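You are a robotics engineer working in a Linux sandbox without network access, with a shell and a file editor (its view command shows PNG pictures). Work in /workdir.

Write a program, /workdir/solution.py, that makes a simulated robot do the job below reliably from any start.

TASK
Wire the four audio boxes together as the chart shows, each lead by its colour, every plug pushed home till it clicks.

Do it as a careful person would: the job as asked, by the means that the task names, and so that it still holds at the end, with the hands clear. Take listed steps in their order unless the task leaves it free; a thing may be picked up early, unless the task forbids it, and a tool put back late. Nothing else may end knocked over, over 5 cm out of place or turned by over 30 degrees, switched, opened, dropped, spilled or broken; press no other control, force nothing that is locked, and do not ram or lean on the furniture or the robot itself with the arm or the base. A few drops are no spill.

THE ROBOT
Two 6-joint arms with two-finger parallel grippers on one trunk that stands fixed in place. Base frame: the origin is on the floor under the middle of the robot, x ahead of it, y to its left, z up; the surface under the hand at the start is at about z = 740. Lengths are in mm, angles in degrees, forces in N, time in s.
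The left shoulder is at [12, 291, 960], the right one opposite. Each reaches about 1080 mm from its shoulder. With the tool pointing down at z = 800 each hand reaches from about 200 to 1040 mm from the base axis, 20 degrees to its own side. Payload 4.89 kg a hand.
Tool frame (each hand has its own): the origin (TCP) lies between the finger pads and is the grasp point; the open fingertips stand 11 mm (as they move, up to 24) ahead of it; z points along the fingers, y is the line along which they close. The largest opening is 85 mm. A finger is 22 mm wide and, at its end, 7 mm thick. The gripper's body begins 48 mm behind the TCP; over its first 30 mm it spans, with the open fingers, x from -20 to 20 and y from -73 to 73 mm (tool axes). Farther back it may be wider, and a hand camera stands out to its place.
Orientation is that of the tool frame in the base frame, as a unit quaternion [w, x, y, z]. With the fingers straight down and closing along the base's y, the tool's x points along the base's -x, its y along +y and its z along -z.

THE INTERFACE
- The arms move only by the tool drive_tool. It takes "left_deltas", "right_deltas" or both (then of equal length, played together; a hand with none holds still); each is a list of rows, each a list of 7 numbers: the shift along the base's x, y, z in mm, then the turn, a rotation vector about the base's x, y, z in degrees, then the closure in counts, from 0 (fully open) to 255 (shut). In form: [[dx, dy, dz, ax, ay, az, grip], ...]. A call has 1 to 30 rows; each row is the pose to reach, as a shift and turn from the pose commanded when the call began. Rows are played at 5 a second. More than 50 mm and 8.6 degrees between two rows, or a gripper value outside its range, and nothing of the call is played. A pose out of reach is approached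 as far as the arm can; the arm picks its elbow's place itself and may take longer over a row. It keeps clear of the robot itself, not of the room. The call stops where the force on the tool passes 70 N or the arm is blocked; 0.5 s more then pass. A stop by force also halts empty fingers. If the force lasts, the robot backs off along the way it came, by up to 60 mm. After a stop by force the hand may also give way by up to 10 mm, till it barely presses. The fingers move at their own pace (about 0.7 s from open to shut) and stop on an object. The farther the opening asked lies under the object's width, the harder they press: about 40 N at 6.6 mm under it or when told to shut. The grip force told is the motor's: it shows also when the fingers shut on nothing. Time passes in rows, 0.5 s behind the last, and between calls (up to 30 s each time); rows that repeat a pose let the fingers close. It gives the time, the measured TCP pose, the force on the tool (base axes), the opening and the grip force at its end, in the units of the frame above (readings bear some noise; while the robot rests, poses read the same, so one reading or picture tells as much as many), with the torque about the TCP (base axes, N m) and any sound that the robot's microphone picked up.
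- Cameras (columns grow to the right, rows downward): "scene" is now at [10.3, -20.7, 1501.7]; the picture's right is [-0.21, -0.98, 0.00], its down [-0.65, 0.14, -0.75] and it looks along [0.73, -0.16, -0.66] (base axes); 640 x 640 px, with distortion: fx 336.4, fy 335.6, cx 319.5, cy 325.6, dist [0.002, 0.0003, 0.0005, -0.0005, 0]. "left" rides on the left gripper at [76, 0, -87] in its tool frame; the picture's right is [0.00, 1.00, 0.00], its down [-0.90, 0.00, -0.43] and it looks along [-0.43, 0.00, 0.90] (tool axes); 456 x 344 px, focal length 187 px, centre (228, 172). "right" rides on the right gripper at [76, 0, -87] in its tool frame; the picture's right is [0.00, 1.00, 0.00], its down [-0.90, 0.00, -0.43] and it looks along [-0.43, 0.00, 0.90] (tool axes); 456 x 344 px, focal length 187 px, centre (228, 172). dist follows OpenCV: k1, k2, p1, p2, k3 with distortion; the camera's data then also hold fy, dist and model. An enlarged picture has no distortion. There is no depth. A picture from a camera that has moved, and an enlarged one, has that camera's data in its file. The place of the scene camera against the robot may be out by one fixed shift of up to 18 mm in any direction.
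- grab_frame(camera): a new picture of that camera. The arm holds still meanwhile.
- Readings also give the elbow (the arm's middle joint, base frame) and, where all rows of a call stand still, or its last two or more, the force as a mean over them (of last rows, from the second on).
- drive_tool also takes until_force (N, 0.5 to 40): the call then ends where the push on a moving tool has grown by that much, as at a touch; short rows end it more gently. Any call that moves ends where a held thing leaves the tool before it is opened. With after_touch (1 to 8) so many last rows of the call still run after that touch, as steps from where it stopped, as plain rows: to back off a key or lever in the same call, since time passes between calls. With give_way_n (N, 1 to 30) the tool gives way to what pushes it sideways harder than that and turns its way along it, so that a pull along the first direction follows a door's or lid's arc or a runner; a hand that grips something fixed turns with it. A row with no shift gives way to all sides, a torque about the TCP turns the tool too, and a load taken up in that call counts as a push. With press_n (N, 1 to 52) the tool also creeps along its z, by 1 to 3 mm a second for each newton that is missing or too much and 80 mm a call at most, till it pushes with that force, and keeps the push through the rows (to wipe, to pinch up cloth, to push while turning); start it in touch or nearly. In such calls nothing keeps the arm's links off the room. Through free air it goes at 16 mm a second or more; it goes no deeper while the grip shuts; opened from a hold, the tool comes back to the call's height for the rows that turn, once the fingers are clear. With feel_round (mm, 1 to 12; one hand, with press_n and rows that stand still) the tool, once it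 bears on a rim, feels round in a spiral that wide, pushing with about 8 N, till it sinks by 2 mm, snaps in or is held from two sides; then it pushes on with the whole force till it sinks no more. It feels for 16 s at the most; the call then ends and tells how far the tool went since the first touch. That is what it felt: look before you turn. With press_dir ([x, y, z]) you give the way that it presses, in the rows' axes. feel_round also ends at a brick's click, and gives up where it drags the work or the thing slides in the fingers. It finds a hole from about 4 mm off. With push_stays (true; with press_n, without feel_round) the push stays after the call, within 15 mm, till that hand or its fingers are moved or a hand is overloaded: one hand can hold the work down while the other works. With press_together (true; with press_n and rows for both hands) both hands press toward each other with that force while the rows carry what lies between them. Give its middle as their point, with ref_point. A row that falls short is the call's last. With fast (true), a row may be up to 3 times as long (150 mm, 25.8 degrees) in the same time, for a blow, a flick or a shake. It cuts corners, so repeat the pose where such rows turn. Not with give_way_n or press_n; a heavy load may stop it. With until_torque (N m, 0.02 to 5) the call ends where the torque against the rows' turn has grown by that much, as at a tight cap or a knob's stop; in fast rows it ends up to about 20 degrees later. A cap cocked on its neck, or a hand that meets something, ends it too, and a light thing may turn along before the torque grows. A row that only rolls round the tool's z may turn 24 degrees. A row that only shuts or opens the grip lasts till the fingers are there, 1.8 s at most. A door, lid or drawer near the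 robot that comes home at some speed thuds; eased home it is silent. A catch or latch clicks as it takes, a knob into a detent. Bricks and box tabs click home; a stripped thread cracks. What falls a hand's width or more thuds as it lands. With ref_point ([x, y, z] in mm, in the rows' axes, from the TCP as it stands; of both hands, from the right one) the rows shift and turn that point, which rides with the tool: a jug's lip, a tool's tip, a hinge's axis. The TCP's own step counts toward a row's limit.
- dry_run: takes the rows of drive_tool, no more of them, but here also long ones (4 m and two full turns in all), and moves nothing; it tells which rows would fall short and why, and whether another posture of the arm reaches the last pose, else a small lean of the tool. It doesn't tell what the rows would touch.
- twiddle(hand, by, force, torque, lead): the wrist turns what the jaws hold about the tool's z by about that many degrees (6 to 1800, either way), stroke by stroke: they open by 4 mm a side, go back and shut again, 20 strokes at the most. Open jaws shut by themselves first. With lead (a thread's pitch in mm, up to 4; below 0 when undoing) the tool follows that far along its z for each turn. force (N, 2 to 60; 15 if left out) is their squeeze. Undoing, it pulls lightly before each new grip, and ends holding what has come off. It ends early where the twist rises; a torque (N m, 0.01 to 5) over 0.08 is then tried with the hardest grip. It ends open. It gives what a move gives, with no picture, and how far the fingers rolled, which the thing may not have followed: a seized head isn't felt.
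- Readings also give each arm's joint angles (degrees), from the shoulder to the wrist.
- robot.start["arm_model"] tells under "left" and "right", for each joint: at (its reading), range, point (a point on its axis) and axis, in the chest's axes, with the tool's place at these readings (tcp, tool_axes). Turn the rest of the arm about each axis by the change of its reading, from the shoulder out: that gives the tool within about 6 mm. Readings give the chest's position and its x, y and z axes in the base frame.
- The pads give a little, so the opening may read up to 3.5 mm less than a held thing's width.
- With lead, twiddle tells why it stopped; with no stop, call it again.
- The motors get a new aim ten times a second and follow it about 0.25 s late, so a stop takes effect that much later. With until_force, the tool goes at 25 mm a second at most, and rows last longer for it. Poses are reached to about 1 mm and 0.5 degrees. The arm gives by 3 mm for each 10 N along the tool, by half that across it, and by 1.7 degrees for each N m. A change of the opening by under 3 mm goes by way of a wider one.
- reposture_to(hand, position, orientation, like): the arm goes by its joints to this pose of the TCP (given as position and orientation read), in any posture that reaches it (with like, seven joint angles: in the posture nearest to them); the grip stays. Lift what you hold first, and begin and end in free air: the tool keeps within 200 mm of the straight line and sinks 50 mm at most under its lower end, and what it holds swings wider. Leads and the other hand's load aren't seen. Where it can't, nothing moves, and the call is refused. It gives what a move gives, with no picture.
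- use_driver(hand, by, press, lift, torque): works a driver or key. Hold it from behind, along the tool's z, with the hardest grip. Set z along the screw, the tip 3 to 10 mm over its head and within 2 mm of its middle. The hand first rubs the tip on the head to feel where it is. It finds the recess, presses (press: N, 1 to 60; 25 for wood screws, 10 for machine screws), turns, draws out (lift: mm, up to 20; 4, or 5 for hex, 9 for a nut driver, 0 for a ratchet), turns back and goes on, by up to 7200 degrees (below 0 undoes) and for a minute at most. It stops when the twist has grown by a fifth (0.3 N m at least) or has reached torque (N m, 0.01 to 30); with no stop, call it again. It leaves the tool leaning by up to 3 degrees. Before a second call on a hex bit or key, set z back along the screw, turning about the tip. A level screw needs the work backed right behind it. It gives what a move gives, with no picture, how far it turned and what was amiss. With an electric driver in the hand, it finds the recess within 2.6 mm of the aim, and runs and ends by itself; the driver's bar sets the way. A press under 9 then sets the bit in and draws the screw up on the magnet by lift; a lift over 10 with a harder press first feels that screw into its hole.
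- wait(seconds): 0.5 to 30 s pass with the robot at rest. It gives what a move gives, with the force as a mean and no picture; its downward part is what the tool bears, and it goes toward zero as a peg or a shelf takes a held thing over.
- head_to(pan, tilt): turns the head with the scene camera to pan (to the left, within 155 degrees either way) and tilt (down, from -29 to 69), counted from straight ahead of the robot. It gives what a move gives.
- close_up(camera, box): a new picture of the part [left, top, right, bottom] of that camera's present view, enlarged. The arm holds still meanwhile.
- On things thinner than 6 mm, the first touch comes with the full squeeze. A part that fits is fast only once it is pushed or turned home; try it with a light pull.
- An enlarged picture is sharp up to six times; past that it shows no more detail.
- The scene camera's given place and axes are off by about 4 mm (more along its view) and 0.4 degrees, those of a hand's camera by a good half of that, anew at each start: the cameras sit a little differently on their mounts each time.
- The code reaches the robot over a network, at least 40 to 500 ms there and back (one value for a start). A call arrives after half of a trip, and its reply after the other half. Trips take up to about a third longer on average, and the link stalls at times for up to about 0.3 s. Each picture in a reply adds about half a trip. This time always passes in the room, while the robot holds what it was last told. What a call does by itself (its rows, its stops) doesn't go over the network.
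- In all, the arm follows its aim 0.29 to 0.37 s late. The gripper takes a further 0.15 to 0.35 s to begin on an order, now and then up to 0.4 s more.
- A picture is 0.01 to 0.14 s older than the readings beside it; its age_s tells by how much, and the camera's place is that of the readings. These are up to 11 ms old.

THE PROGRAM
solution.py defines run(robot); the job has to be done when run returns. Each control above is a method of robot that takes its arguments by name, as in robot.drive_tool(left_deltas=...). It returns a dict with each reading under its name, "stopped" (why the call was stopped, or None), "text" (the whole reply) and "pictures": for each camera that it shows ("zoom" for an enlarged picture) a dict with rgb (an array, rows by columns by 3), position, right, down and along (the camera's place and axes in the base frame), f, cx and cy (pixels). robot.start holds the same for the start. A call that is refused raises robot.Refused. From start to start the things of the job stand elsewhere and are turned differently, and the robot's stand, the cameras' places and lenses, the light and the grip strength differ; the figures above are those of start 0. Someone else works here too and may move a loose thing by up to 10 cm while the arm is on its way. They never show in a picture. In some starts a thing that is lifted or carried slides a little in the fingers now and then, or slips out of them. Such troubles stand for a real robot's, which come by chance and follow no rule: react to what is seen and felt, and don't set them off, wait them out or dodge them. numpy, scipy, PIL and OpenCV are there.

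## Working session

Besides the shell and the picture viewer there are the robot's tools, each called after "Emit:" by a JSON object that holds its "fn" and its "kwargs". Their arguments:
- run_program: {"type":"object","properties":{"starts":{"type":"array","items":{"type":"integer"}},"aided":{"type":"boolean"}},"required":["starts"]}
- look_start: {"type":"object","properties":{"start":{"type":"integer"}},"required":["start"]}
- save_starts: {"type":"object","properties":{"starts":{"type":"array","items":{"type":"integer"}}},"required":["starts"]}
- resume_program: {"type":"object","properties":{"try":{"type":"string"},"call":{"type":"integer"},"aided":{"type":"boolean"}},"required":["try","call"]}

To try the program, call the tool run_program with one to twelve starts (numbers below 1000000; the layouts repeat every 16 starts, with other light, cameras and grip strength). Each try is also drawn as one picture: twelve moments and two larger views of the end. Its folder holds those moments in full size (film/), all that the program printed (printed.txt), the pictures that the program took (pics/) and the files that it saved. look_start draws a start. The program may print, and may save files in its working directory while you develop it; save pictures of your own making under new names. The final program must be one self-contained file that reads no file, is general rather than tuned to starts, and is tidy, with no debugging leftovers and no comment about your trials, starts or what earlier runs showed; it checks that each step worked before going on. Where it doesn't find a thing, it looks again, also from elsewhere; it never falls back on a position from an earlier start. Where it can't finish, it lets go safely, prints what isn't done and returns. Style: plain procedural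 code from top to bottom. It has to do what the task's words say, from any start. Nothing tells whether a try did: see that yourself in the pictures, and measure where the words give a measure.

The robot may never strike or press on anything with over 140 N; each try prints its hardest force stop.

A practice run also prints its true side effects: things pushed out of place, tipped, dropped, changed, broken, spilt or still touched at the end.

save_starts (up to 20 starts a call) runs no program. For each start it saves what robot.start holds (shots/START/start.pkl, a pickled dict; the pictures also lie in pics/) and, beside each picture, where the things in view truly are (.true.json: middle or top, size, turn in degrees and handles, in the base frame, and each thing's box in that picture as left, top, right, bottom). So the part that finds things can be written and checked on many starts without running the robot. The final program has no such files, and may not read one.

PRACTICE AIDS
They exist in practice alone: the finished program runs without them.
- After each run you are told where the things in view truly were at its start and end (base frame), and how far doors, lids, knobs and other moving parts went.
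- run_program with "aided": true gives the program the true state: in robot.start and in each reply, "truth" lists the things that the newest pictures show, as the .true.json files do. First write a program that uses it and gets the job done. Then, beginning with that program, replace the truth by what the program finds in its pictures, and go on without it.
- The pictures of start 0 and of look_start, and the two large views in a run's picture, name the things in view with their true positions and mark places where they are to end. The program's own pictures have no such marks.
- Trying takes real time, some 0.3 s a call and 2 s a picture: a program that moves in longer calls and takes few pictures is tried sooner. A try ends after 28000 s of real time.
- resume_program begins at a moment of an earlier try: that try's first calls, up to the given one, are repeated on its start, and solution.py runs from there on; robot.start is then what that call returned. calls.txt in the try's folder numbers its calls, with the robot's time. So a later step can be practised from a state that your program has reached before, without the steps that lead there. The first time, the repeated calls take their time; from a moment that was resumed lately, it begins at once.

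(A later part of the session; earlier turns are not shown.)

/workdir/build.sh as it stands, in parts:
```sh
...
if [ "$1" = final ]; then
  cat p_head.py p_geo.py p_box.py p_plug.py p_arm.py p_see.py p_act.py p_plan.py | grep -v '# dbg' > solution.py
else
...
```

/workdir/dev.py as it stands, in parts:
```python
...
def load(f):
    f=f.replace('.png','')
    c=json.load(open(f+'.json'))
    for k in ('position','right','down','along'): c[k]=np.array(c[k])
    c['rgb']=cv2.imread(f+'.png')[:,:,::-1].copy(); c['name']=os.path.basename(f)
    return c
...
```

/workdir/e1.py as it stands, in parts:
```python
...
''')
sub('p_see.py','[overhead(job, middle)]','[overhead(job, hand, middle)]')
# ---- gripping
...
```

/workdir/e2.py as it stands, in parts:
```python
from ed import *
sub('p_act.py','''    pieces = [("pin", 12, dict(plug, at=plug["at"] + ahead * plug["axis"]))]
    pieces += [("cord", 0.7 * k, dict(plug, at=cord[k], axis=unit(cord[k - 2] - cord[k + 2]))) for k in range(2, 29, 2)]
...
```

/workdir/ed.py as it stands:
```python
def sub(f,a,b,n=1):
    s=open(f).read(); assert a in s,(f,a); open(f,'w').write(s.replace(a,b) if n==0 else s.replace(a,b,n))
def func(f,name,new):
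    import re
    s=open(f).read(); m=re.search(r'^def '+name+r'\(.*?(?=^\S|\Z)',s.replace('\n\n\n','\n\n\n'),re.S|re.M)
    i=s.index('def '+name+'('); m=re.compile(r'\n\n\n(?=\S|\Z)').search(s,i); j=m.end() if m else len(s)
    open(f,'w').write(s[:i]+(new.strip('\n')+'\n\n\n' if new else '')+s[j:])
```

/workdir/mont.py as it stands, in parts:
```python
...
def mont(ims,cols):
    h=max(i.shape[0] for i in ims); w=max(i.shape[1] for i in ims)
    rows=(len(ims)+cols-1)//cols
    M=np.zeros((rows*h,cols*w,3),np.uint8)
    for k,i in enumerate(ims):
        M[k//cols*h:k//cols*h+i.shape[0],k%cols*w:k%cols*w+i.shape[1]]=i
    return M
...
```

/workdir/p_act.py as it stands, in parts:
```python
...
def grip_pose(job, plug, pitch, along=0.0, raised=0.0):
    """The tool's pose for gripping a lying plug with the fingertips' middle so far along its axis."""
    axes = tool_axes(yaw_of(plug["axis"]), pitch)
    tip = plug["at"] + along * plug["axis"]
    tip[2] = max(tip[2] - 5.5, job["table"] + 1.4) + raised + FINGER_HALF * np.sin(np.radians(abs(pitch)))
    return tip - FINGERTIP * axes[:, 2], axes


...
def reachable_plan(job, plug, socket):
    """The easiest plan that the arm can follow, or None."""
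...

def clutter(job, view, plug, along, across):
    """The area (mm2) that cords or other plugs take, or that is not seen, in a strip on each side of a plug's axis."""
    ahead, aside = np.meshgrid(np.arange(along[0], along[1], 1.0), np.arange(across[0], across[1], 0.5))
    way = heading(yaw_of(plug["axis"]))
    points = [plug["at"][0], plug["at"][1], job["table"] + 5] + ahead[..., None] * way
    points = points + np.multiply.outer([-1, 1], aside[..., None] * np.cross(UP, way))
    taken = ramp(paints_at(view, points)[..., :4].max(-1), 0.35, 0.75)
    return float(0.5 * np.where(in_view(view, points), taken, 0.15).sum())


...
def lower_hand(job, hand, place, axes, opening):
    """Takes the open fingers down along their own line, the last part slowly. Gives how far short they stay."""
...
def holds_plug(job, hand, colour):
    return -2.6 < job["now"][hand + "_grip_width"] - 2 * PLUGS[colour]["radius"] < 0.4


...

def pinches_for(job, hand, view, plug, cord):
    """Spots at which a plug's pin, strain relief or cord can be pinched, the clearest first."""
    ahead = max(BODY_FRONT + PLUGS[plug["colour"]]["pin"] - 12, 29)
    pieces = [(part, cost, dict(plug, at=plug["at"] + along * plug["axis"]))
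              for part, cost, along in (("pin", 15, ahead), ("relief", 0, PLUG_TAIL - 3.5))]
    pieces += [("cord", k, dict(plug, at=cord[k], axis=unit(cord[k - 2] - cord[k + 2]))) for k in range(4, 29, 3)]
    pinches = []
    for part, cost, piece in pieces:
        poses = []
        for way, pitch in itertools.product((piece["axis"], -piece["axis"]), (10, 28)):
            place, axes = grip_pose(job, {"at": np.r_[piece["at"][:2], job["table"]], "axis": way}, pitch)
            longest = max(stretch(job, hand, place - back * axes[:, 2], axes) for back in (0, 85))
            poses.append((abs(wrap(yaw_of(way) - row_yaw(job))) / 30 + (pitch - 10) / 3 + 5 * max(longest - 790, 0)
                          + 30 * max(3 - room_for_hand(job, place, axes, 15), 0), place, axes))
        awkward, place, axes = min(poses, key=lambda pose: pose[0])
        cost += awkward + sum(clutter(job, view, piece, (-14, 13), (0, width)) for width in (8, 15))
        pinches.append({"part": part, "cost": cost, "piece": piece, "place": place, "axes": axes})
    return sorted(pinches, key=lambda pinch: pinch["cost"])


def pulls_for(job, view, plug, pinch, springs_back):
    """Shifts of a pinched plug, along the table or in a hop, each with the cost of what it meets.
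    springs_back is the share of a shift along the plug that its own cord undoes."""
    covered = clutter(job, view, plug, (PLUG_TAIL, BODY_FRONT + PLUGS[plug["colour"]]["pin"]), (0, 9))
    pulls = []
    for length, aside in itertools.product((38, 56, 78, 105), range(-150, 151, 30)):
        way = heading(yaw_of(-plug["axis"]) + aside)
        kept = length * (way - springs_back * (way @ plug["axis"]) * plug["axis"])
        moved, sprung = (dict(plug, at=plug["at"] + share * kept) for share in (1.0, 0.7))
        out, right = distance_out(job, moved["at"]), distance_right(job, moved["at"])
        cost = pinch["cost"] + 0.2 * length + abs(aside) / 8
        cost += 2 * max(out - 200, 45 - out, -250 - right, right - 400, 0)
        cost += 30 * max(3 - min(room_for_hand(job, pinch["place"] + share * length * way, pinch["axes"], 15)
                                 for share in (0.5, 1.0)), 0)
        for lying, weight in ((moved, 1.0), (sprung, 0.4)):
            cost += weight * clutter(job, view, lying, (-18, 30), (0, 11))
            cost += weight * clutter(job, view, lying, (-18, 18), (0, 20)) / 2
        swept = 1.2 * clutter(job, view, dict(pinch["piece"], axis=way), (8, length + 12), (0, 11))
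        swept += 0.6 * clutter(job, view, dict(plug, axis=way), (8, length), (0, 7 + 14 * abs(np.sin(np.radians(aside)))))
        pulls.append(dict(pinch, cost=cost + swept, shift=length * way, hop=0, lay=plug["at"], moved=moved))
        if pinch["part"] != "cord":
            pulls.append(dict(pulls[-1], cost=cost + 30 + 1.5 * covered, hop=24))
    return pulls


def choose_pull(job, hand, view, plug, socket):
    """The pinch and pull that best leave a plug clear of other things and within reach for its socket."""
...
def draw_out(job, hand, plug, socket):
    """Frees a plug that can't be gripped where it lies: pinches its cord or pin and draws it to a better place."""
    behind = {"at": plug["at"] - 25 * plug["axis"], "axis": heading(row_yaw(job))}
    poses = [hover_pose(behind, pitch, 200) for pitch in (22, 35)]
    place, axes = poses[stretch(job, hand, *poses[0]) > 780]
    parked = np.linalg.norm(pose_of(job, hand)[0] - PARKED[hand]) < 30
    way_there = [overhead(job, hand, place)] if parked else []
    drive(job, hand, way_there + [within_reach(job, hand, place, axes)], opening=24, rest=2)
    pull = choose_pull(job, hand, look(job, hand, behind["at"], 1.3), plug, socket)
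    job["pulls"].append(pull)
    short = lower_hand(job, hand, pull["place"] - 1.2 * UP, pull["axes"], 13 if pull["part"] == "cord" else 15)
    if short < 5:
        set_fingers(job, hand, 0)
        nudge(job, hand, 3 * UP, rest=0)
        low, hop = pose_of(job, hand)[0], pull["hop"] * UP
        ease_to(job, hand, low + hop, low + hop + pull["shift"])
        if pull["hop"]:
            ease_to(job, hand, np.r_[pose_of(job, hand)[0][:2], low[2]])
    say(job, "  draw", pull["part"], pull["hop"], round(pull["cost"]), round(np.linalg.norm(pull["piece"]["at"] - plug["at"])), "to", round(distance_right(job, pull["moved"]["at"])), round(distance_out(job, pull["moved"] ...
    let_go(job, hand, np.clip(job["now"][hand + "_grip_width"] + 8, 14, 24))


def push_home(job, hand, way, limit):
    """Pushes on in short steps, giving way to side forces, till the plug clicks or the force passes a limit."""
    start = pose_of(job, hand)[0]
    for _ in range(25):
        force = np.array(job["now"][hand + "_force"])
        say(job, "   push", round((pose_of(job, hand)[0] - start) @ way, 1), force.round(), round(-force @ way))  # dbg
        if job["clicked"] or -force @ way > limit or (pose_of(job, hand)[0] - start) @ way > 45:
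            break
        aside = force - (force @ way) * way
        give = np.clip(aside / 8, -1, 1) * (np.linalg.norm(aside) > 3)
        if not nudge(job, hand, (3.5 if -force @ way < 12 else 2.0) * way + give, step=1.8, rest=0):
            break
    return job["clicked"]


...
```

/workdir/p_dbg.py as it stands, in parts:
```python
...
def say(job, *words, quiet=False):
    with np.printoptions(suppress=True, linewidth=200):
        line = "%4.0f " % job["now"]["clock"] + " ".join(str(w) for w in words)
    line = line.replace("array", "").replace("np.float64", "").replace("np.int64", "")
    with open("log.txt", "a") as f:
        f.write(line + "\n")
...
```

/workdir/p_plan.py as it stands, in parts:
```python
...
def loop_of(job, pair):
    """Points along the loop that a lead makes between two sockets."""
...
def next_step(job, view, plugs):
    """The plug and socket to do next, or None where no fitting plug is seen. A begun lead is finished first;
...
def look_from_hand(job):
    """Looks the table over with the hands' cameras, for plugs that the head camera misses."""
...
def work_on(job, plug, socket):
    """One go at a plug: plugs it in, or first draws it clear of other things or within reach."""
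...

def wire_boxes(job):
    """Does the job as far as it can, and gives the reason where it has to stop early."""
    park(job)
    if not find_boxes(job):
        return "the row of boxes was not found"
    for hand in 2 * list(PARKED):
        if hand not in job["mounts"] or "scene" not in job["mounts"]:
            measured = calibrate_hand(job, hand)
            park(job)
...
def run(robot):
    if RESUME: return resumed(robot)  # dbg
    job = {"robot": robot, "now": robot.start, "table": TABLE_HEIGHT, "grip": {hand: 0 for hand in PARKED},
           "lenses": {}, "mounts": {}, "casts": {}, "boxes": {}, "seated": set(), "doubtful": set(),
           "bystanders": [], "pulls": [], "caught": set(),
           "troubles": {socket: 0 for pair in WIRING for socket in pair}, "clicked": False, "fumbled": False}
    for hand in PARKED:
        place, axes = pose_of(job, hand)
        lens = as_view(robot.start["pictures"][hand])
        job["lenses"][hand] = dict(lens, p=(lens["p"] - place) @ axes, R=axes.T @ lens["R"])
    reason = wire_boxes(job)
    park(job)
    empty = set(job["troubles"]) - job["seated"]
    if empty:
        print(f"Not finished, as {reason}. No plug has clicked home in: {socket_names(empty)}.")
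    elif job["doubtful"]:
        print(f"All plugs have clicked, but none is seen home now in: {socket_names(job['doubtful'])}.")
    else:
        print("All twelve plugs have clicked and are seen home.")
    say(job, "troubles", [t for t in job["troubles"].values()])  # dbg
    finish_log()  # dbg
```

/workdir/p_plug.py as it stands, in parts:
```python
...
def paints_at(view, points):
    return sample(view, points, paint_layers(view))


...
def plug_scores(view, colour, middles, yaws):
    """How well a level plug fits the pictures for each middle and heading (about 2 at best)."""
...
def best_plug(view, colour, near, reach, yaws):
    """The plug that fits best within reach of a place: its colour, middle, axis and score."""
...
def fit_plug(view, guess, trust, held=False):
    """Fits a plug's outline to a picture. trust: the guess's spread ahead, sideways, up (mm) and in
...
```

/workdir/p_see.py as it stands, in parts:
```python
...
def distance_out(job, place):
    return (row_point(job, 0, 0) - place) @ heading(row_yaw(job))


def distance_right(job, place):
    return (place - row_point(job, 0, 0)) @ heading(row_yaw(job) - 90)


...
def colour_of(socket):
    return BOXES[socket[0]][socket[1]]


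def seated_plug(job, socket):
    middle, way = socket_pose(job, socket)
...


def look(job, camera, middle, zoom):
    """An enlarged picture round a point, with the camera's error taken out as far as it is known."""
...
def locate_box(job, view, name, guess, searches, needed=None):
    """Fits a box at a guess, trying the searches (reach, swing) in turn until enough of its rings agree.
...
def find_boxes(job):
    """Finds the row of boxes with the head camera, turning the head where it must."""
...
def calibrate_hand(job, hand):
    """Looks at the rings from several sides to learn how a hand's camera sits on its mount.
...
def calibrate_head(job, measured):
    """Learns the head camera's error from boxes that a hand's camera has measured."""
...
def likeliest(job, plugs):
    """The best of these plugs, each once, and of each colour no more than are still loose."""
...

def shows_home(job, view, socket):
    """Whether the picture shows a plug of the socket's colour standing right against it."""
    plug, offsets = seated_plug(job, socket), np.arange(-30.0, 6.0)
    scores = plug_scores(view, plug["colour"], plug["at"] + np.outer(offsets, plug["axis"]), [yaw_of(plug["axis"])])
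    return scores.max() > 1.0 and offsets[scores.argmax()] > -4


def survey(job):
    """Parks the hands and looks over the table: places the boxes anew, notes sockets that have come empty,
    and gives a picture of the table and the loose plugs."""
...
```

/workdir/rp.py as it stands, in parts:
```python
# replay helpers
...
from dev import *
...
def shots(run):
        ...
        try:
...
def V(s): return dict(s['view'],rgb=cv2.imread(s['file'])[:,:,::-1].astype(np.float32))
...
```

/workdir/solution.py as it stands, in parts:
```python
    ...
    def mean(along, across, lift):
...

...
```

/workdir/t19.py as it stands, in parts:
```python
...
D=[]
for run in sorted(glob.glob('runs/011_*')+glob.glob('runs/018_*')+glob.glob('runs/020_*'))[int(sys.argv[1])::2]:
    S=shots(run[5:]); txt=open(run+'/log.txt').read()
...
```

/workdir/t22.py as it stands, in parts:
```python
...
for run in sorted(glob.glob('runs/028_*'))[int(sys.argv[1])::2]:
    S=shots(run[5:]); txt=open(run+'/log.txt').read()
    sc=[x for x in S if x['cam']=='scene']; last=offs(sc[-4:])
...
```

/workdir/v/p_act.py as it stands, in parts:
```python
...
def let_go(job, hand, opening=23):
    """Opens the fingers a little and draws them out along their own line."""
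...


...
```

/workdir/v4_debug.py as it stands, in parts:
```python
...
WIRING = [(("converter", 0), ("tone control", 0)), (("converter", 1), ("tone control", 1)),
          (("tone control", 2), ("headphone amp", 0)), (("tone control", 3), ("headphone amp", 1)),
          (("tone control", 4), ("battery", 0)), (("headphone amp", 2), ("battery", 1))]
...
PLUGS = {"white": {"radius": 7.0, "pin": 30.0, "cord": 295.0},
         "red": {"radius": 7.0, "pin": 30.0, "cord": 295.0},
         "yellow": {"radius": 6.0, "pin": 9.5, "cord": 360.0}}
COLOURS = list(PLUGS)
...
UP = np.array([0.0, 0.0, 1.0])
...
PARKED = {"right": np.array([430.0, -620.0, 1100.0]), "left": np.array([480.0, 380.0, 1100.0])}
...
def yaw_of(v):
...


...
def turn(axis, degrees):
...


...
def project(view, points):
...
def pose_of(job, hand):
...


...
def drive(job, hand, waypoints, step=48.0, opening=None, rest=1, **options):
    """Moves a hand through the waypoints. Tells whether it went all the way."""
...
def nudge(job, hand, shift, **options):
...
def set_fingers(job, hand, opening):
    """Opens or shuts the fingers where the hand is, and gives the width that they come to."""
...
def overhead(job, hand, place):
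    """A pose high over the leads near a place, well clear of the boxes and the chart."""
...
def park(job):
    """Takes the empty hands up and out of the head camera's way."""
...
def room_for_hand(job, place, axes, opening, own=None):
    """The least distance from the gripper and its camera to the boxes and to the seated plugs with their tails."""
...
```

View /workdir/v/a.png

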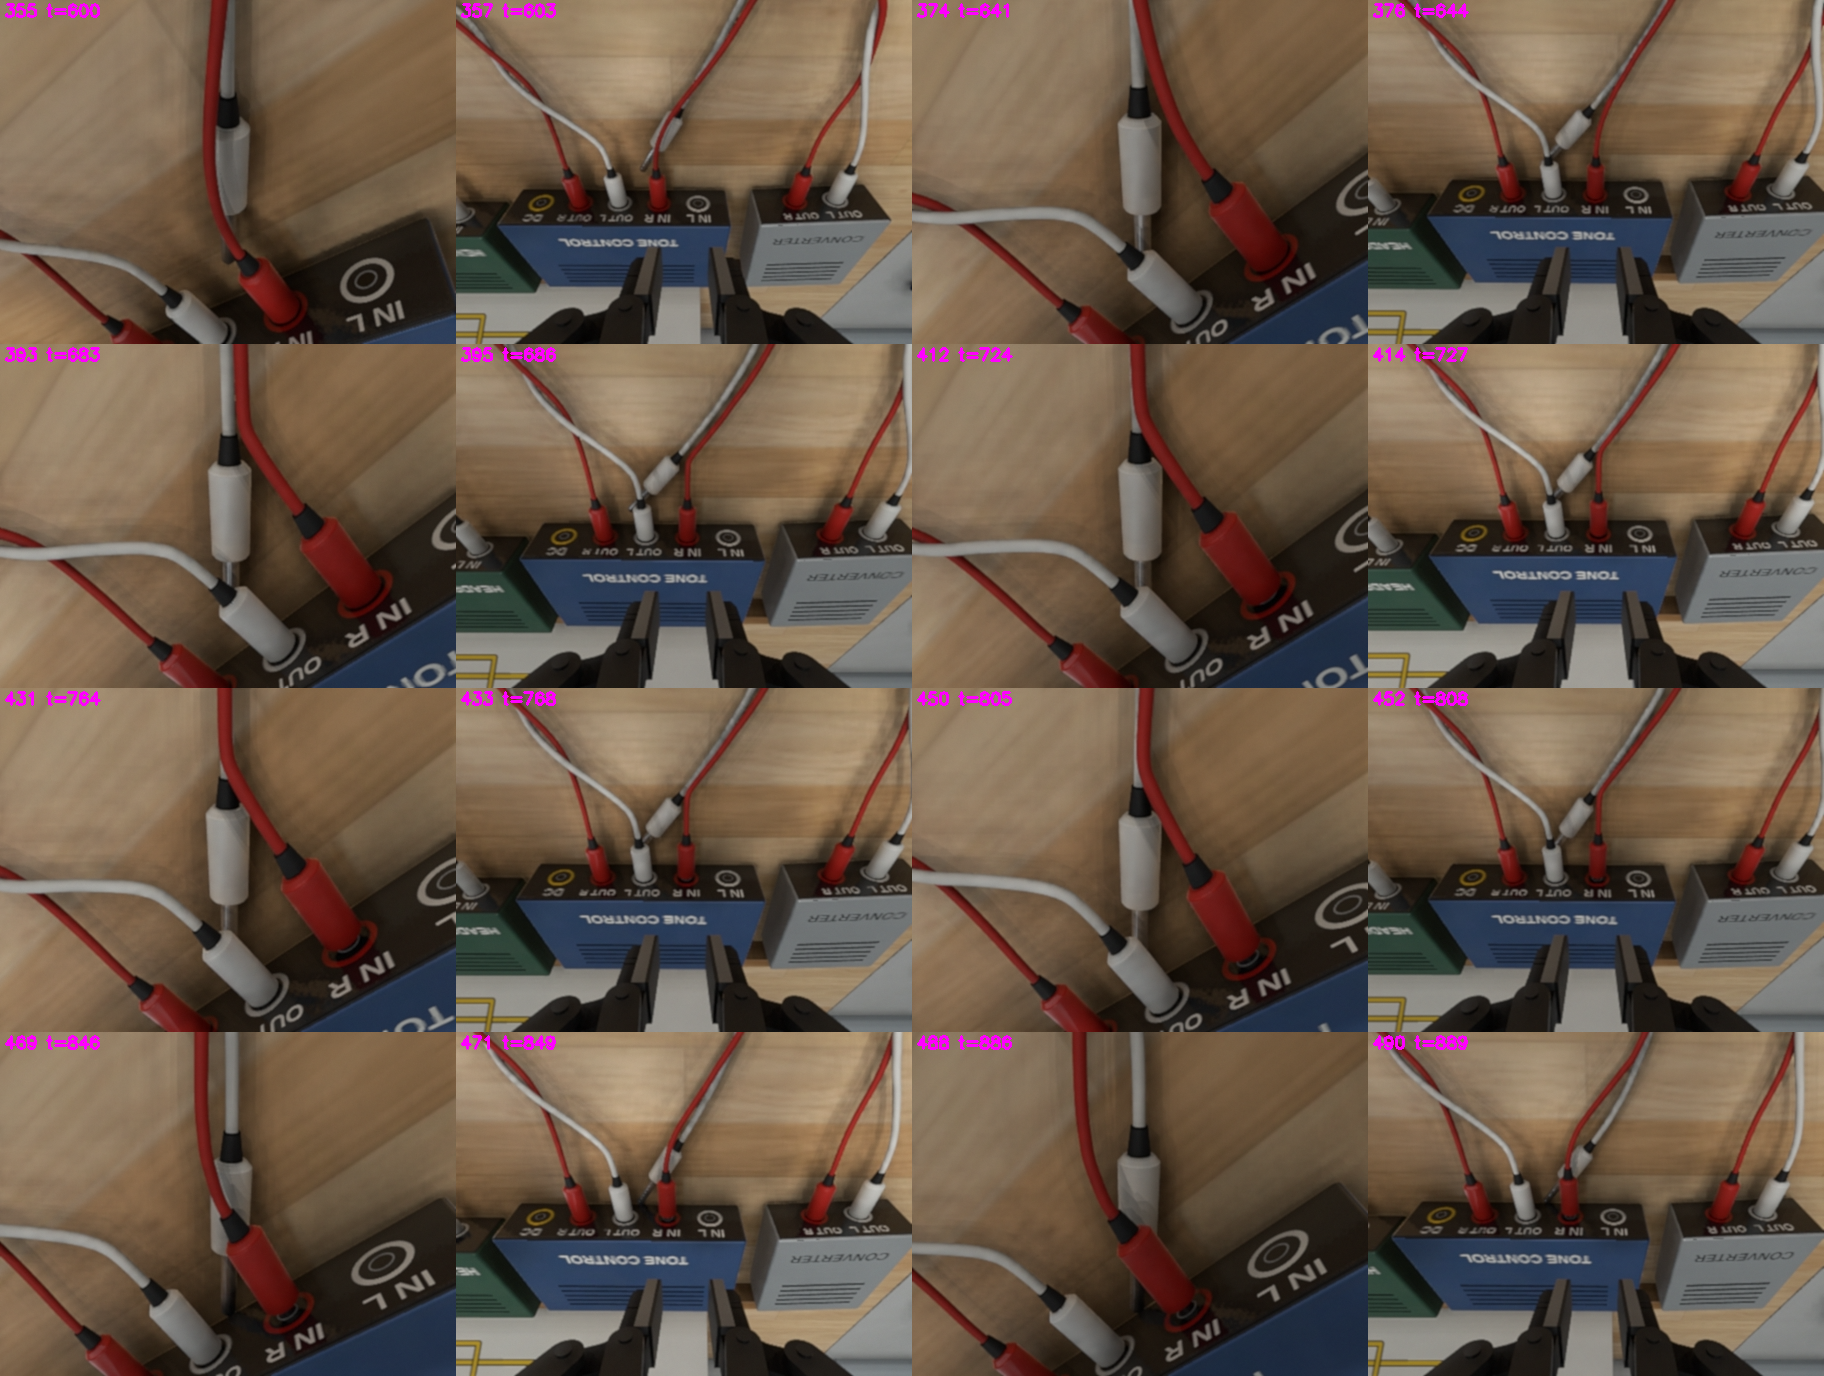

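```bash
cd /workdir && cp solution.py v5_debug.py && mkdir -p v5 && cp p_*.py v5/ && sed -i "s#glob.glob('runs/020_\*'))#glob.glob('runs/020_*')+glob.glob('runs/028_*'))#" t19.py && (python t19.py 0 >/dev/null & python t19.py 1 > /dev/null; wait) ; cat > t23.py <<'EOF'
import numpy as np
D=np.vstack([np.load('v/land0.npy'),np.load('v/land1.npy')])
# run, pair, end, A(s,d,yaw), partner(s,d,yaw), socket(s,d,yaw), landing(s,d,yaw)
def ramp(v,a,b): return np.clip((v-a)/(b-a),0,1)
inw=1-2*D[:,2]; first=D[:,9]
ap=inw*(D[:,6]-first); out=D[:,7]; near=ramp(abs(ap),130,50)
ps=np.clip(ap+15*near,-150,165); pd=out+near*(30-.8*out)
ls=inw*(D[:,12]-first); 
o=np.lexsort((ap,D[:,1]>=4))
print(len(D),'rms',np.sqrt(np.mean((ls-ps)**2)),np.sqrt(np.mean((D[:,13]-pd)**2)))
for i in o: print('%2d p%d e%d A(%4.0f,%3.0f,%4.0f) B(%4.0f,%3.0f,%4.0f) -> (%4.0f,%3.0f,%4.0f) err(%3.0f,%3.0f)'%(D[i,0],D[i,1],D[i,2],inw[i]*(D[i,3]-first[i]),D[i,4],inw[i]*D[i,5],ap[i],out[i],inw[i]*D[i,8],ls[i],D[i,13],inw[i]*D[i,14],ls[i]-ps[i],D[i,13]-pd[i])) if i%2==0 else 0
EOF
python t23.py
```

```text
240 rms 28.443378044797804 23.217475461602316
50 p1 e0 A( -87, 94, -25) B( -48,115, -27) -> ( -36, 34,  39) err( -2,-19)
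62 p1 e0 A( -91, 74,   2) B( -48, 73,   0) -> ( -36, 57,  18) err( -3, 12)
66 p1 e0 A( -87, 95, -25) B( -48,115, -25) -> ( -32, 38,  43) err(  1,-15)
82 p1 e0 A( -87, 95, -25) B( -47,115, -25) -> ( -27, 38,  37) err(  5,-15)
55 p1 e0 A( -69, 91, -11) B( -26,101, -11) -> ( -14, 44,  31) err( -3, -6)
71 p1 e0 A( -67, 90, -11) B( -24, 99, -13) -> ( -16, 40,  39) err( -7,-10)
73 p3 e0 A( -64,134,   5) B( -20,132,   5) -> (  26, 43,   7) err( 31,-13)
58 p1 e0 A(  21, 97,  23) B( -20,114,  21) -> ( -65, 41,  11) err(-59,-12)
85 p0 e1 A( -62, 76,  49) B( -20, 77,  -9) -> ( -33, 46, -11) err(-28,  1)
60 p1 e0 A( -55,113,  -5) B( -10,115,  -3) -> (  21, 31,  11) err( 16,-22)
81 p3 e0 A( -41,115,  -9) B(  -7,125, -13) -> (  44,114, -35) err( 36, 59)
69 p1 e0 A( -40,124,  39) B(  -6, 94,  39) -> (   7, 71,  31) err( -2, 22)
85 p1 e0 A( -40,123,  41) B(  -6, 94,  39) -> (   5, 73,  29) err( -4, 24)
52 p1 e0 A( -45, 97,  27) B(  -6, 78,  29) -> ( -17, 22,  49) err(-26,-24)
49 p3 e0 A( -40,113,  -9) B(   0,125, -15) -> (  31,128, -35) err( 16, 73)
74 p3 e0 A( -37, 81,  17) B(   6, 69,  15) -> (  10, 42,  21) err(-11, -2)
80 p0 e1 A( -56, 71,   1) B(  10, 62,  -3) -> (  23, 47,  -1) err( -2,  5)
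70 p1 e0 A( -31,136,   1) B(  14,134,   1) -> (  80, 92, -31) err( 51, 35)
61 p2 e1 A( -24,134, -15) B(  14,131, -13) -> (  77, 72, -31) err( 48, 16)
52 p0 e1 A(  -8, 67,  -3) B(  15, 75,   1) -> (  24, 40,  15) err( -6, -5)
55 p3 e0 A( -38,107,  23) B(  21, 70,  11) -> (  30, 44,   5) err( -6,  0)
60 p0 e1 A( -21,110,  -9) B(  22,116,  -9) -> (  64, 46, -17) err( 26, -7)
90 p0 e1 A( -21,117,  -5) B(  23,119,  -5) -> (  56, 54, -15) err( 18,  0)
94 p3 e0 A( -14,109,   0) B(  30,110,   0) -> (  55, 51, -16) err( 10, -1)
94 p0 e1 A( -12, 92,   8) B(  31, 86,  10) -> (  52, 40,  -8) err(  6, -7)
51 p0 e1 A(  -6, 96,   5) B(  37, 90,   5) -> (  61, 50, -19) err(  9,  2)
86 p2 e1 A(  -4, 69,   7) B(  38, 56,   5) -> (  45, 29,   3) err( -8,-12)
66 p0 e1 A(  -1, 98,  21) B(  39, 81,  21) -> (  56, 46, -17) err(  2, -0)
50 p0 e1 A(  -2, 98,  21) B(  39, 82,  21) -> (  55, 46, -13) err(  1, -0)
82 p0 e1 A(  -1, 99,  21) B(  40, 83,  21) -> (  56, 47, -15) err(  1,  0)
73 p0 e1 A(  -1,105,  11) B(  41, 97,  11) -> (  59, 52, -15) err(  3,  3)
90 p2 e1 A(   5, 94,   1) B(  44,113,   7) -> (  65, 78, -19) err(  5, 25)
79 p3 e0 A(   8,121,  49) B(  45,104,   7) -> (  84,121, -85) err( 24, 70)
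 1 p2 e1 A(  20,116,  15) B(  61,104,  15) -> (  78, 76, -33) err(  4, 17)
83 p2 e1 A(  31, 54,  -3) B(  63, 68, -37) -> (  59, 57, -69) err(-17, 10)
51 p2 e1 A(  31, 48,   1) B(  65, 65, -39) -> (  62, 54, -67) err(-15,  7)
 5 p2 e1 A(  28,160,  19) B(  70,146,  19) -> (  94,103, -51) err( 13, 22)
57 p2 e1 A(  29,160,  19) B(  70,145,  19) -> (  93,100, -49) err( 12, 20)
 4 p0 e0 A(  86, 84,  -2) B( 116, 63,   8) -> ( 119, 46,  -6) err(  1,-13)
98 p0 e0 A(  83, 82, -21) B( 122, 98, -21) -> ( 146, 66, -38) err( 22,-27)
91 p2 e0 A(  81,153,  -1) B( 125,153,  -1) -> ( 123,136, -67) err( -3,-11)
59 p2 e0 A(  82,150,  -1) B( 125,152,  -1) -> ( 125,133, -67) err( -1,-13)
83 p0 e0 A(  85, 91,  -5) B( 128, 97, -11) -> ( 125, 93, -45) err( -3, -3)
96 p1 e1 A(  85,123,  -5) B( 128,125,  -7) -> ( 154, 98, -55) err( 26,-25)
80 p1 e1 A(  84,124,  -5) B( 128,126,  -5) -> ( 126,116, -55) err( -2, -8)
99 p0 e0 A(  86, 91,  -5) B( 129, 97,  -5) -> ( 150, 58, -33) err( 21,-38)
81 p2 e0 A(  91,133,  -9) B( 129,135,  -7) -> ( 134,128, -49) err(  4, -6)
49 p2 e0 A(  92,133,  -9) B( 130,135,  -9) -> ( 134,127, -45) err(  4, -8)
 0 p0 e0 A(  93, 74,   5) B( 138, 66, 173) -> ( 142, 40, -17) err(  4,-26)
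 3 p2 e0 A(  95,157,  11) B( 139,148,  11) -> ( 132,129, -63) err( -6,-19)
87 p2 e0 A(  96,158,  13) B( 139,149,  11) -> ( 132,129, -63) err( -6,-20)
96 p2 e0 A( 103,103,  11) B( 148,106,  15) -> ( 154, 88, -35) err(  6,-18)
 2 p1 e1 A( 108,134,  -3) B( 152,136,  -1) -> ( 150,125, -61) err( -2,-11)
88 p2 e0 A( 108,108,   0) B( 153,107,  -4) -> ( 140, 74, -42) err(-13,-33)
75 p1 e1 A( 112,102, -11) B( 155,110, -11) -> ( 148,104, -57) err( -7, -6)
 7 p1 e1 A( 112,102, -11) B( 155,110, -11) -> ( 148,104, -58) err( -7, -6)
99 p2 e0 A( 113, 64,  -3) B( 156, 75,  -3) -> ( 171, 43, -25) err( 15,-32)
79 p0 e0 A( 115,120,  21) B( 157,105,  19) -> ( 143, 92, -57) err(-13,-13)
 2 p0 e0 A( 114,108,  13) B( 157, 98,  13) -> ( 143, 91, -52) err(-14, -7)
70 p0 e0 A( 115,108,  13) B( 157, 97,  13) -> ( 145, 91, -51) err(-12, -6)
61 p1 e1 A( 116,134,   1) B( 160,133,  -1) -> ( 154,121, -61) err( -6,-12)
95 p0 e0 A( 120,120,  23) B( 160,107,  19) -> ( 147, 93, -57) err(-14,-14)
71 p0 e0 A( 120,139,  17) B( 162,126,  17) -> ( 151,114, -59) err(-11,-12)
56 p1 e1 A( 120,124,   8) B( 164,117,   8) -> ( 156,106, -56) err( -8,-11)
55 p0 e0 A( 122,139,  17) B( 165,127,  17) -> ( 154,112, -59) err(-11,-15)
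81 p0 e0 A( 166, 93,  85) B( 167,132,  83) -> ( 210,179, 175) err( 45, 47)
96 p3 e1 A( 125, 70,   3) B( 168, 67,   1) -> ( 156, 69, -45) err( -9,  2)
 1 p1 e1 A( 135, 94, -39) B( 170,124, -39) -> ( 167,118, -65) err(  2, -6)
 0 p1 e1 A( 134, 78, -27) B( 173, 98, -27) -> ( 168, 95, -58) err(  3, -3)
 5 p1 e1 A( 141,124,  17) B( 183,110,  17) -> ( 170,100, -57) err(  5,-10)
70 p3 e1 A( 144, 91,  -5) B( 188, 94,  -5) -> ( 163,108, -61) err( -2, 14)
 1 p3 e1 A( 141, 90,   5) B( 188,102,   5) -> ( 199, 33, -45) err( 34,-69)
98 p3 e1 A( 147, 72,  15) B( 190, 62,  15) -> ( 166, 71, -45) err(  1,  9)
 6 p3 e1 A( 149, 65, -11) B( 192, 76,  -7) -> ( 201, 33, -39) err( 36,-43)
97 p3 e1 A( 154,125,  13) B( 194,113,   7) -> ( 167, 85, -51) err(  2,-28)
59 p0 e1 A(  21, 95,  -5) B( 197,-29, -15) -> ( -41, 71,   3) err(-206,100)
 3 p1 e1 A( 155,101,  13) B( 197, 91,  13) -> ( 174, 92, -57) err(  9,  1)
97 p0 e0 A( 219,106,  97) B( 234,150,  95) -> ( 226,154, 170) err( 61,  4)
82 p4 e0 A(  71,189,  -5) B( 104,160,  17) -> ( 136,173, -33) err( 27, 45)
62 p5 e0 A(  66, 57,  22) B( 105, 39,  24) -> ( 108, 30, -16) err( -2, -9)
97 p5 e0 A(  62, 71,   9) B( 106, 64,   9) -> ( 105, 63, -17) err( -5,  6)
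 7 p5 e0 A(  66,151, -17) B( 108,157, -15) -> ( 139,142, -33) err( 27, 11)
91 p5 e0 A(  66,151, -19) B( 108,157, -17) -> ( 134,142, -31) err( 22, 11)
86 p5 e0 A(  71,193,  27) B( 109,172,  27) -> ( 125,135, -51) err( 12, -9)
58 p5 e0 A(  75,124,  -9) B( 112,141, -23) -> ( 112,133, -45) err( -3, 11)
 6 p5 e0 A(  75,124,  -9) B( 112,140, -23) -> ( 109,135, -38) err( -6, 13)
85 p4 e1 A(  48, 71,  -3) B( 113, 42,  -5) -> ( 114, 40,  -9) err( -2, -1)
95 p5 e0 A(  78,121,  19) B( 119,106,  19) -> ( 121, 96, -37) err( -0, -3)
79 p5 e0 A(  79,122,  19) B( 120,107,  19) -> ( 127, 89, -39) err(  4,-11)
73 p5 e0 A(  86,125,  29) B( 123,102,  31) -> ( 125, 86, -29) err(  1,-12)
 5 p5 e0 A(  87,124,  31) B( 123,101,  29) -> ( 122, 92, -33) err( -3, -5)
 3 p5 e0 A(  86,158,  13) B( 128,148,  11) -> ( 135,131, -45) err(  7,-15)
87 p5 e0 A(  85,158,  13) B( 129,148,  13) -> ( 129,147, -15) err(  0,  0)
88 p4 e0 A( 123,138, -92) B( 136, 57, -62) -> ( 133, 82, -62) err( -3, 25)
61 p4 e0 A( 129,158,  47) B( 138,112,  55) -> ( 144, 79, -33) err(  5,-33)
80 p5 e0 A(  98, 88, -21) B( 139,105, -21) -> ( 139,102, -41) err(  1, -3)
 4 p4 e0 A( 121, 70, -82) B( 144,109, -86) -> ( 111,103, -91) err(-33, -6)
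 6 p4 e0 A( 104,112,   7) B( 147,106,   1) -> ( 145,101, -38) err( -1, -5)
88 p5 e0 A( 111, 32, -20) B( 150, 51, -20) -> ( 149, 50, -28) err( -2, -1)
56 p5 e0 A( 111, 33, -20) B( 150, 51, -20) -> ( 151, 51, -28) err(  1, -0)
 4 p5 e0 A(  97, 66, -20) B( 152, 51, -20) -> ( 147, 56, -29) err( -5,  5)
 7 p4 e0 A( 138,154,  57) B( 153,125,  65) -> (  71, 35,  10) err(-81,-90)
99 p5 e0 A( 111, 32, -13) B( 154, 43, -13) -> ( 152, 43, -27) err( -2,  0)
91 p4 e0 A( 135,166,  69) B( 154,133,  71) -> (  70, 28,   5) err(-84,-105)
67 p4 e0 A( 122,102, -23) B( 164,102, -19) -> ( 158,108, -43) err( -6,  6)
51 p4 e0 A( 122,100, -25) B( 165,101, -19) -> ( 161,100, -43) err( -4, -1)
83 p4 e0 A( 122,101, -25) B( 165,101, -19) -> ( 158,108, -45) err( -7,  7)
56 p4 e0 A( 134, 60, -66) B( 167,118, -78) -> ( 164,117, -86) err( -1, -1)
87 p4 e0 A( 123, 80,  25) B( 173, 67,  29) -> ( 169, 64, -33) err(  4, -3)
 0 p4 e0 A( 130, 70,   5) B( 174, 66,   5) -> ( 168, 71, -35) err(  3,  5)
52 p4 e0 A( 130, 69,   5) B( 174, 66,   5) -> ( 168, 69, -37) err(  3,  3)
94 p4 e0 A( 132, 82,   8) B( 175, 76,   6) -> ( 171, 73, -38) err(  6, -3)
62 p4 e0 A( 132, 82,   8) B( 176, 75,   8) -> ( 171, 72, -38) err(  6, -3)
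 2 p4 e0 A( 135,102,  -7) B( 178,108,  -7) -> ( 175,105, -47) err( 10, -3)
86 p4 e0 A( 135,102,  -7) B( 178,108,  -7) -> ( 174,107, -49) err(  9, -1)
49 p4 e1 A( 133, 59,   3) B( 179, 51,   9) -> ( 178, 48, -29) err( 13, -3)
95 p4 e0 A( 146,120,  11) B( 189,110,   9) -> ( 193,104, -49) err( 28, -6)
98 p4 e1 A( 144,161,   3) B( 214,123,  -1) -> ( 234,134, -63) err( 69, 11)
50 p4 e1 A( 133,160,   5) B( 216,126,   3) -> ( 234,132, -57) err( 69,  6)
60 p4 e0 A( 194, 44,   1) B( 239, 42,   1) -> ( 250, 10, -37) err( 85,-32)
```

```bash
cd /workdir && cat ed.py && cat > e4.py <<'EOF'
from ed import *
sub('p_act.py','''def clutter(job, view, plug, along, across):
    """The area (mm2) that cords or other plugs take, or that is not seen, in a strip on each side of a plug's axis."""''',
'''def clutter(job, view, plug, along, across, layers=(0, 1, 2, 3)):
    """The area (mm2) that cords or other plugs take, or that is not seen, in a strip on each side of a plug's axis."""''')
sub('p_act.py','paints_at(view, points)[..., :4].max(-1), 0.35','paints_at(view, points)[..., layers].max(-1), 0.35')
sub('p_act.py','''def pinches_for(job, hand, view, plug, cord):''','''def tethers_at(job, view, piece):
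    """The tails of seated plugs whose cords would be pinched along with this piece of a loose lead."""
    tails = []
    for pair in WIRING:
        loop = loop_of(job, pair)
        if job["seated"].issuperset(pair) and np.linalg.norm(loop - piece["at"], axis=1).min() < 45 \\
                and clutter(job, view, piece, (-14, 13), (0, 13), [COLOURS.index(colour_of(pair[0]))]) > 20:
            tails.append(min(loop[[0, -1]], key=lambda tail: np.linalg.norm(tail - piece["at"])))
    return tails


def pinches_for(job, hand, view, plug, cord):''')
sub('p_act.py','''        pinches.append({"part": part, "cost": cost, "piece": piece, "place": place, "axes": axes})
''','''        pinches.append({"part": part, "cost": cost, "piece": piece, "place": place, "axes": axes,
                        "tethers": tethers_at(job, view, piece)})
''')
sub('p_act.py','''        for lying, weight in ((moved, 1.0), (sprung, 0.4)):''','''        for slack in (pinch["piece"]["at"] - tail for tail in pinch["tethers"]):
            cost += 12 * max(np.linalg.norm(slack + length * way) - 1.12 * np.linalg.norm(slack) - 5, 0)
        for lying, weight in ((moved, 1.0), (sprung, 0.4)):''')
sub('p_act.py','''    short = lower_hand(job, hand, pull["place"] - 1.2 * UP, pull["axes"], 13 if pull["part"] == "cord" else 15)
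    if short < 5:''','''    place, axes, opening = pull["place"] - 1.2 * UP, pull["axes"], 13 if pull["part"] == "cord" else 15
    short = lower_hand(job, hand, place, axes, opening)
    if short > 2.5 and room_for_hand(job, place, axes, opening + 14) > -2:
        say(job, "   wider", round(short, 1))  # dbg
        nudge(job, hand, -15 * axes[:, 2], step=8)
        short = lower_hand(job, hand, place, axes, opening + 14)
    if short < 5:''')
sub('p_act.py','''round(np.linalg.norm(pull["piece"]["at"] - plug["at"])), "to"''','''round(np.linalg.norm(pull["piece"]["at"] - plug["at"])), "teth", len(pull["tethers"]), "to"''')
func('p_act.py','push_home','''def push_home(job, hand, way, limit, travel=45):
    """Pushes on in short steps, giving way to side forces, till the force passes a limit, the travel is used up
    or the plug clicks; then the last bit to the socket's bottom. Tells whether it clicked."""
    start = pose_of(job, hand)[0]
    for _ in range(25):
        force = np.array(job["now"][hand + "_force"])
        say(job, "   push", round((pose_of(job, hand)[0] - start) @ way, 1), force.round(), round(-force @ way))  # dbg
        if job["clicked"] or -force @ way > limit or (pose_of(job, hand)[0] - start) @ way > travel:
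            break
        aside = force - (force @ way) * way
        give = np.clip(aside / 8, -1, 1) * (np.linalg.norm(aside) > 3)
        if not nudge(job, hand, (3.5 if -force @ way < 12 else 2.0) * way + give, step=1.8, rest=0):
            break
    if job["clicked"]:
        nudge(job, hand, 2.2 * way, step=1.2)
    return job["clicked"]
''')
s=open('p_act.py').read().rstrip('\n')+'''


def press_again(job, socket):
    """Looks closely at a socket whose plug was not seen home, and pushes the plug in once more.
    Tells whether it is home then."""
    name, home = socket[0], seated_plug(job, socket)
    way, plan = home["axis"], reachable_plan(job, home, socket)
    if not plan:
        return False
    hand = plan["hand"]
    drive(job, hand, [overhead(job, hand, home["at"]), plan["poses"][0]], opening=24, rest=2)
    view = look(job, hand, home["at"], 2.2)
    plug = best_plug(view, home["colour"], home["at"] - 10 * way, 14, yaw_of(way) + np.arange(-12, 13, 6))
    plug = fit_plug(view, plug, np.array([3, 3, 0.3, 8, 1]))
    say(job, "press", socket, hand, ((plug["at"] - home["at"]) @ turn(UP, yaw_of(way))).round(1), round(plug["score"], 2), round(plug["fit"], 2))  # dbg
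    if plug["score"] < 0.9 or plug["fit"] < 0.4:
        found = locate_box(job, view, name, job["boxes"][name], ((0, 0), (8, 3)), 0.6)
        if found and found[1][socket[1]] > 0.7:
            job["seated"].remove(socket)
        return False
    place, axes = grip_pose(job, plug, plan["pitch"], -2)
    if lower_hand(job, hand, place, axes, 2 * PLUGS[plug["colour"]]["radius"] + 9) < 2.5:
        set_fingers(job, hand, 0)
    gripped, job["clicked"] = holds_plug(job, hand, plug["colour"]), False
    if gripped:
        push_home(job, hand, way, 17, max((home["at"] - plug["at"]) @ way, 0) + 3)
        say(job, "  pressed", job["clicked"], job["now"][hand + "_force"])  # dbg
        nudge(job, hand, np.array(job["now"][hand + "_force"]) / 7, rest=0)
    let_go(job, hand)
    return gripped


'''
open('p_act.py','w').write(s)
func('p_see.py','shows_home','''def shows_home(job, view, socket):
    """Whether the picture shows a plug of the socket's colour standing right against it."""
    home, offsets = seated_plug(job, socket), np.arange(-30.0, 0.0)
    middles = home["at"] + np.outer(offsets, home["axis"])
    scores = plug_scores(view, home["colour"], middles, [yaw_of(home["axis"])])
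    plug = fit_plug(view, dict(home, at=middles[scores.argmax()]), np.array([4, 0.5, 0.2, 1, 1]))
    say(job, "   gap", socket[0][:4], socket[1], round((home["at"] - plug["at"]) @ home["axis"], 1), round(scores.max(), 1), round(plug["fit"], 1), quiet=True) if len(job["seated"]) == 12 else 0  # dbg
    return scores.max() > 1.0 and plug["fit"] > 0.45 and (home["at"] - plug["at"]) @ home["axis"] < 2.5
''')
EOF
python e4.py; grep -n "def survey" -A26 p_see.py | head -40
```

```text
def sub(f,a,b,n=1):
    s=open(f).read(); assert a in s,(f,a); open(f,'w').write(s.replace(a,b) if n==0 else s.replace(a,b,n))
def func(f,name,new):
    import re
    s=open(f).read(); m=re.search(r'^def '+name+r'\(.*?(?=^\S|\Z)',s.replace('\n\n\n','\n\n\n'),re.S|re.M)
    i=s.index('def '+name+'('); m=re.compile(r'\n\n\n(?=\S|\Z)').search(s,i); j=m.end() if m else len(s)
    open(f,'w').write(s[:i]+(new.strip('\n')+'\n\n\n' if new else '')+s[j:])
214:def survey(job):
215-    """Parks the hands and looks over the table: places the boxes anew, notes sockets that have come empty,
216-    and gives a picture of the table and the loose plugs."""
217-    park(job)
218-    views = [look(job, "scene", row_point(job, 80, 130), 2.8)]
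219-    views += [look(job, "scene", row_point(job, right, 95), 5.5) for right in (-150, 80, 310)]
220-    job["doubtful"] = set()
221-    for name, pose in job["boxes"].items():
222-        middle = np.r_[pose[:2], job["table"] + SOCKET_HEIGHT]
223-        view = min(views[1:], key=lambda v: abs(project(v, middle)[0] - v["rgb"].shape[1] / 2))
224-        found = locate_box(job, view, name, pose, ((0, 0), (30, 10)))
225-        if not found and any((name, k) not in job["seated"] for k in range(len(BOXES[name]))):
226-            found = locate_box(job, look(job, "scene", middle, 4.5), name, pose, ((30, 10), (130, 35)))
227-        say(job, "  ", name[:4], found and ((found[0] - pose).round(1), found[1].round(1)), quiet=True)  # dbg
228-        if found:
229-            job["boxes"][name] = found[0]
230-            job["seated"] -= {(name, k) for k in np.flatnonzero(found[1] > 0.85)}
231-        job["doubtful"] |= {socket for socket in job["seated"] if socket[0] == name and not shows_home(job, view, socket)}
232-    job["doubtful"] and say(job, "  doubtful", job["doubtful"])  # dbg
233-    view = merged(views, row_point(job, -400, -60), row_yaw(job), (970, 430))
234-    return view, loose_plugs(job, view)
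235-
236-
```

```bash
cd /workdir && cat > e5.py <<'EOF'
from ed import *
sub('p_see.py','@ home["axis"] < 2.5','@ home["axis"] < 2.0')
sub('p_see.py','''        job["doubtful"] |= {socket for socket in job["seated"] if socket[0] == name and not shows_home(job, view, socket)}
''','''        job["doubtful"] |= {socket for socket in job["seated"] - job["pressed"]
                            if socket[0] == name and not shows_home(job, view, socket)}
''')
func('p_plan.py','wire_boxes','''def get_ready(job):
    """Finds the boxes and lines the cameras up on their sockets. Gives the reason where that fails."""
    park(job)
    if not find_boxes(job):
        return "the row of boxes was not found"
    for hand in 2 * list(PARKED):
        if hand not in job["mounts"] or "scene" not in job["mounts"]:
            measured = calibrate_hand(job, hand)
            park(job)
            if measured and "scene" not in job["mounts"]:
                calibrate_head(job, measured)
    return None if "scene" in job["mounts"] else "the cameras could not be lined up on the sockets"


def wire_boxes(job):
    """Does the job as far as it can, and gives the reason where it has to stop early."""
    searches = checks = 0
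    for _ in range(70):
        view, plugs = survey(job)
        if job["caught"]:
            return "a hand is caught in a lead"
        if len(job["seated"]) == 2 * len(WIRING):
            if not job["doubtful"] or checks == 4:
                return None
            checks += 1
            for socket in sorted(job["doubtful"]):
                if not job["caught"] and press_again(job, socket):
                    job["pressed"].add(socket)
                park(job)
            continue
        say(job, "survey", len(job["seated"]), [(p["colour"][0], round(p["score"], 1)) for p in plugs], quiet=len(plugs) + len(job["seated"]) == 12)  # dbg
        step = next_step(job, view, plugs)
        if step is None or step[0]["score"] < 1.0:
            plugs = likeliest(job, plugs + look_from_hand(job))
            park(job)
            step = next_step(job, view, plugs)
        if step is None:
            searches += 1
            if searches == 3:
                return "a plug was not found"
            continue
        plug, socket = step
        if job["troubles"][socket] > 15:
            return "a plug could not be put in"
        work_on(job, plug, socket)
        job["troubles"][socket] += socket not in job["seated"]
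        job["pressed"].clear()
    return "too many goes failed"
''')
sub('p_plan.py','''    reason = wire_boxes(job)''','''    reason = get_ready(job) or wire_boxes(job)''')
sub('p_plan.py','''"seated": set(), "doubtful": set(),''','''"seated": set(), "doubtful": set(), "pressed": set(),''')
EOF
python e5.py; ./build.sh; cat mkres.py; cat > t24.py <<'EOF'
# replay the draw decisions of runs with the present code; draws old (magenta) and new (cyan) pulls
import re,sys
from rp import *
from mont import mont
ims=[]
for arg in sys.argv[1:]:
    run,ts=arg.split(':'); S=shots(run); txt=open(glob.glob('runs/*'+run)[-1]+'/log.txt').read()
    for t in map(int,ts.split(',')):
        m=[m for m in re.finditer(r'(\d+) (\w+) s,d,yaw (-?\d+) (-?\d+) (-?\d+) -> \(\'(.*?)\', (\d)\) \[\'(\w+)',txt) if int(m[1])<=t][-1]
        H=[x for x in S if x['cam']!='scene' and x['t']>int(m[1])]; nxt=[x for x in S if x['cam']=='scene' and x['t']>int(m[1])+2][0]
        H=[x for x in H if x['t']<nxt['t']]; s=H[-1]; job=dict(s['job'],robot=None); old=nxt['job']['pulls'][-1]
        job['pulls']=[] if len(sys.argv)>1 else job['pulls']
        import types,pickle as pk
        st=pk.load(open(sorted(glob.glob('shots/%d/start.pkl'%(int(run.split('start')[1])%16)))[0],'rb')); job['robot']=types.SimpleNamespace(start=st)
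        plug=dict(old['moved'],at=old['lay']); v=V(s); t0=time.time()
        new=choose_pull(job,m[8],v,plug,(m[6],int(m[7])))
        im=cv2.imread(s['file'])
        for p,c in ((old,(255,0,255)),(new,(255,255,0))):
            a,b=project(v,[p['piece']['at'],p['piece']['at']+p['shift']]).astype(int); cv2.arrowedLine(im,tuple(a),tuple(b),c,1+(p is new)); cv2.circle(im,tuple(project(v,p['moved']['at']).astype(int)),5,c,1)
        cv2.putText(im,f"{run[-3:]} {t} {new['part']} h{new['hop']} c{new['cost']:.0f} t{len(new['tethers'])} {distance_right(job,new['moved']['at']):.0f},{distance_out(job,new['moved']['at']):.0f}",(4,16),0,.55,(255,0,0),2); ims.append(im)
cv2.imwrite('v/a.png',mont(ims,4))
EOF
python t24.py 028_start99:591,631,755,836 028_start101:706,1020 028_start103:435 028_start106:733 028_start107:702,778 028_start96:614,733 028_start98:802 028_start105:709 028_start104:845 028_start100:717
```

```text
# mkres.py 'code' run:t ... : solution.py that resumes with the state noted at the survey at time t
import base64,subprocess,json
from rp import *
code=sys.argv[1]; cases=[]
st=pickle.load(open('shots/0/start.pkl','rb'))
for a in sys.argv[2:]:
    run,t=a.split(':'); t=float(t); d=glob.glob('runs/*'+run)[-1]
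    S=shots(run); s=[x for x in S if x['t']<=t+0.6][-1]; job=dict(s['job']); job.pop('now')
    line=[l for l in open(d+'/calls.txt') if ('drive' in l or 'wait' in l) and float(l.split()[1])<=s['t']+0.06][-1]; print(run,line.strip())
    job.setdefault('pulls',[]); job.update(doubtful=set(),caught=set(),clicked=False,fumbled=False,lenses={})
    for hand in PARKED:
        x=[y for y in S if y['cam']==hand][0]
        p,ax=pose_in(x['job']['now'],hand); v=x['view']
        j=json.load(open(d+f'/pics/000_{hand}.json'))
        job['lenses'][hand]=dict(p=(v['p']-p)@ax,R=ax.T@v['R'],f=j['f'],fy=j.get('fy',j['f']),cx=j['cx'],cy=j['cy'],dist=j.get('dist'),rgb=(344,456,3))
    cases.append((s['t'],job,{'arm_model':st['arm_model'],'chest position':s['job']['now']['chest position']},code))
subprocess.run('./build.sh')
src=open('solution.py').read().replace('RESUME = None','RESUME = '+repr(base64.b64encode(pickle.dumps(cases))))
open('solution.py','w').write(src)
```

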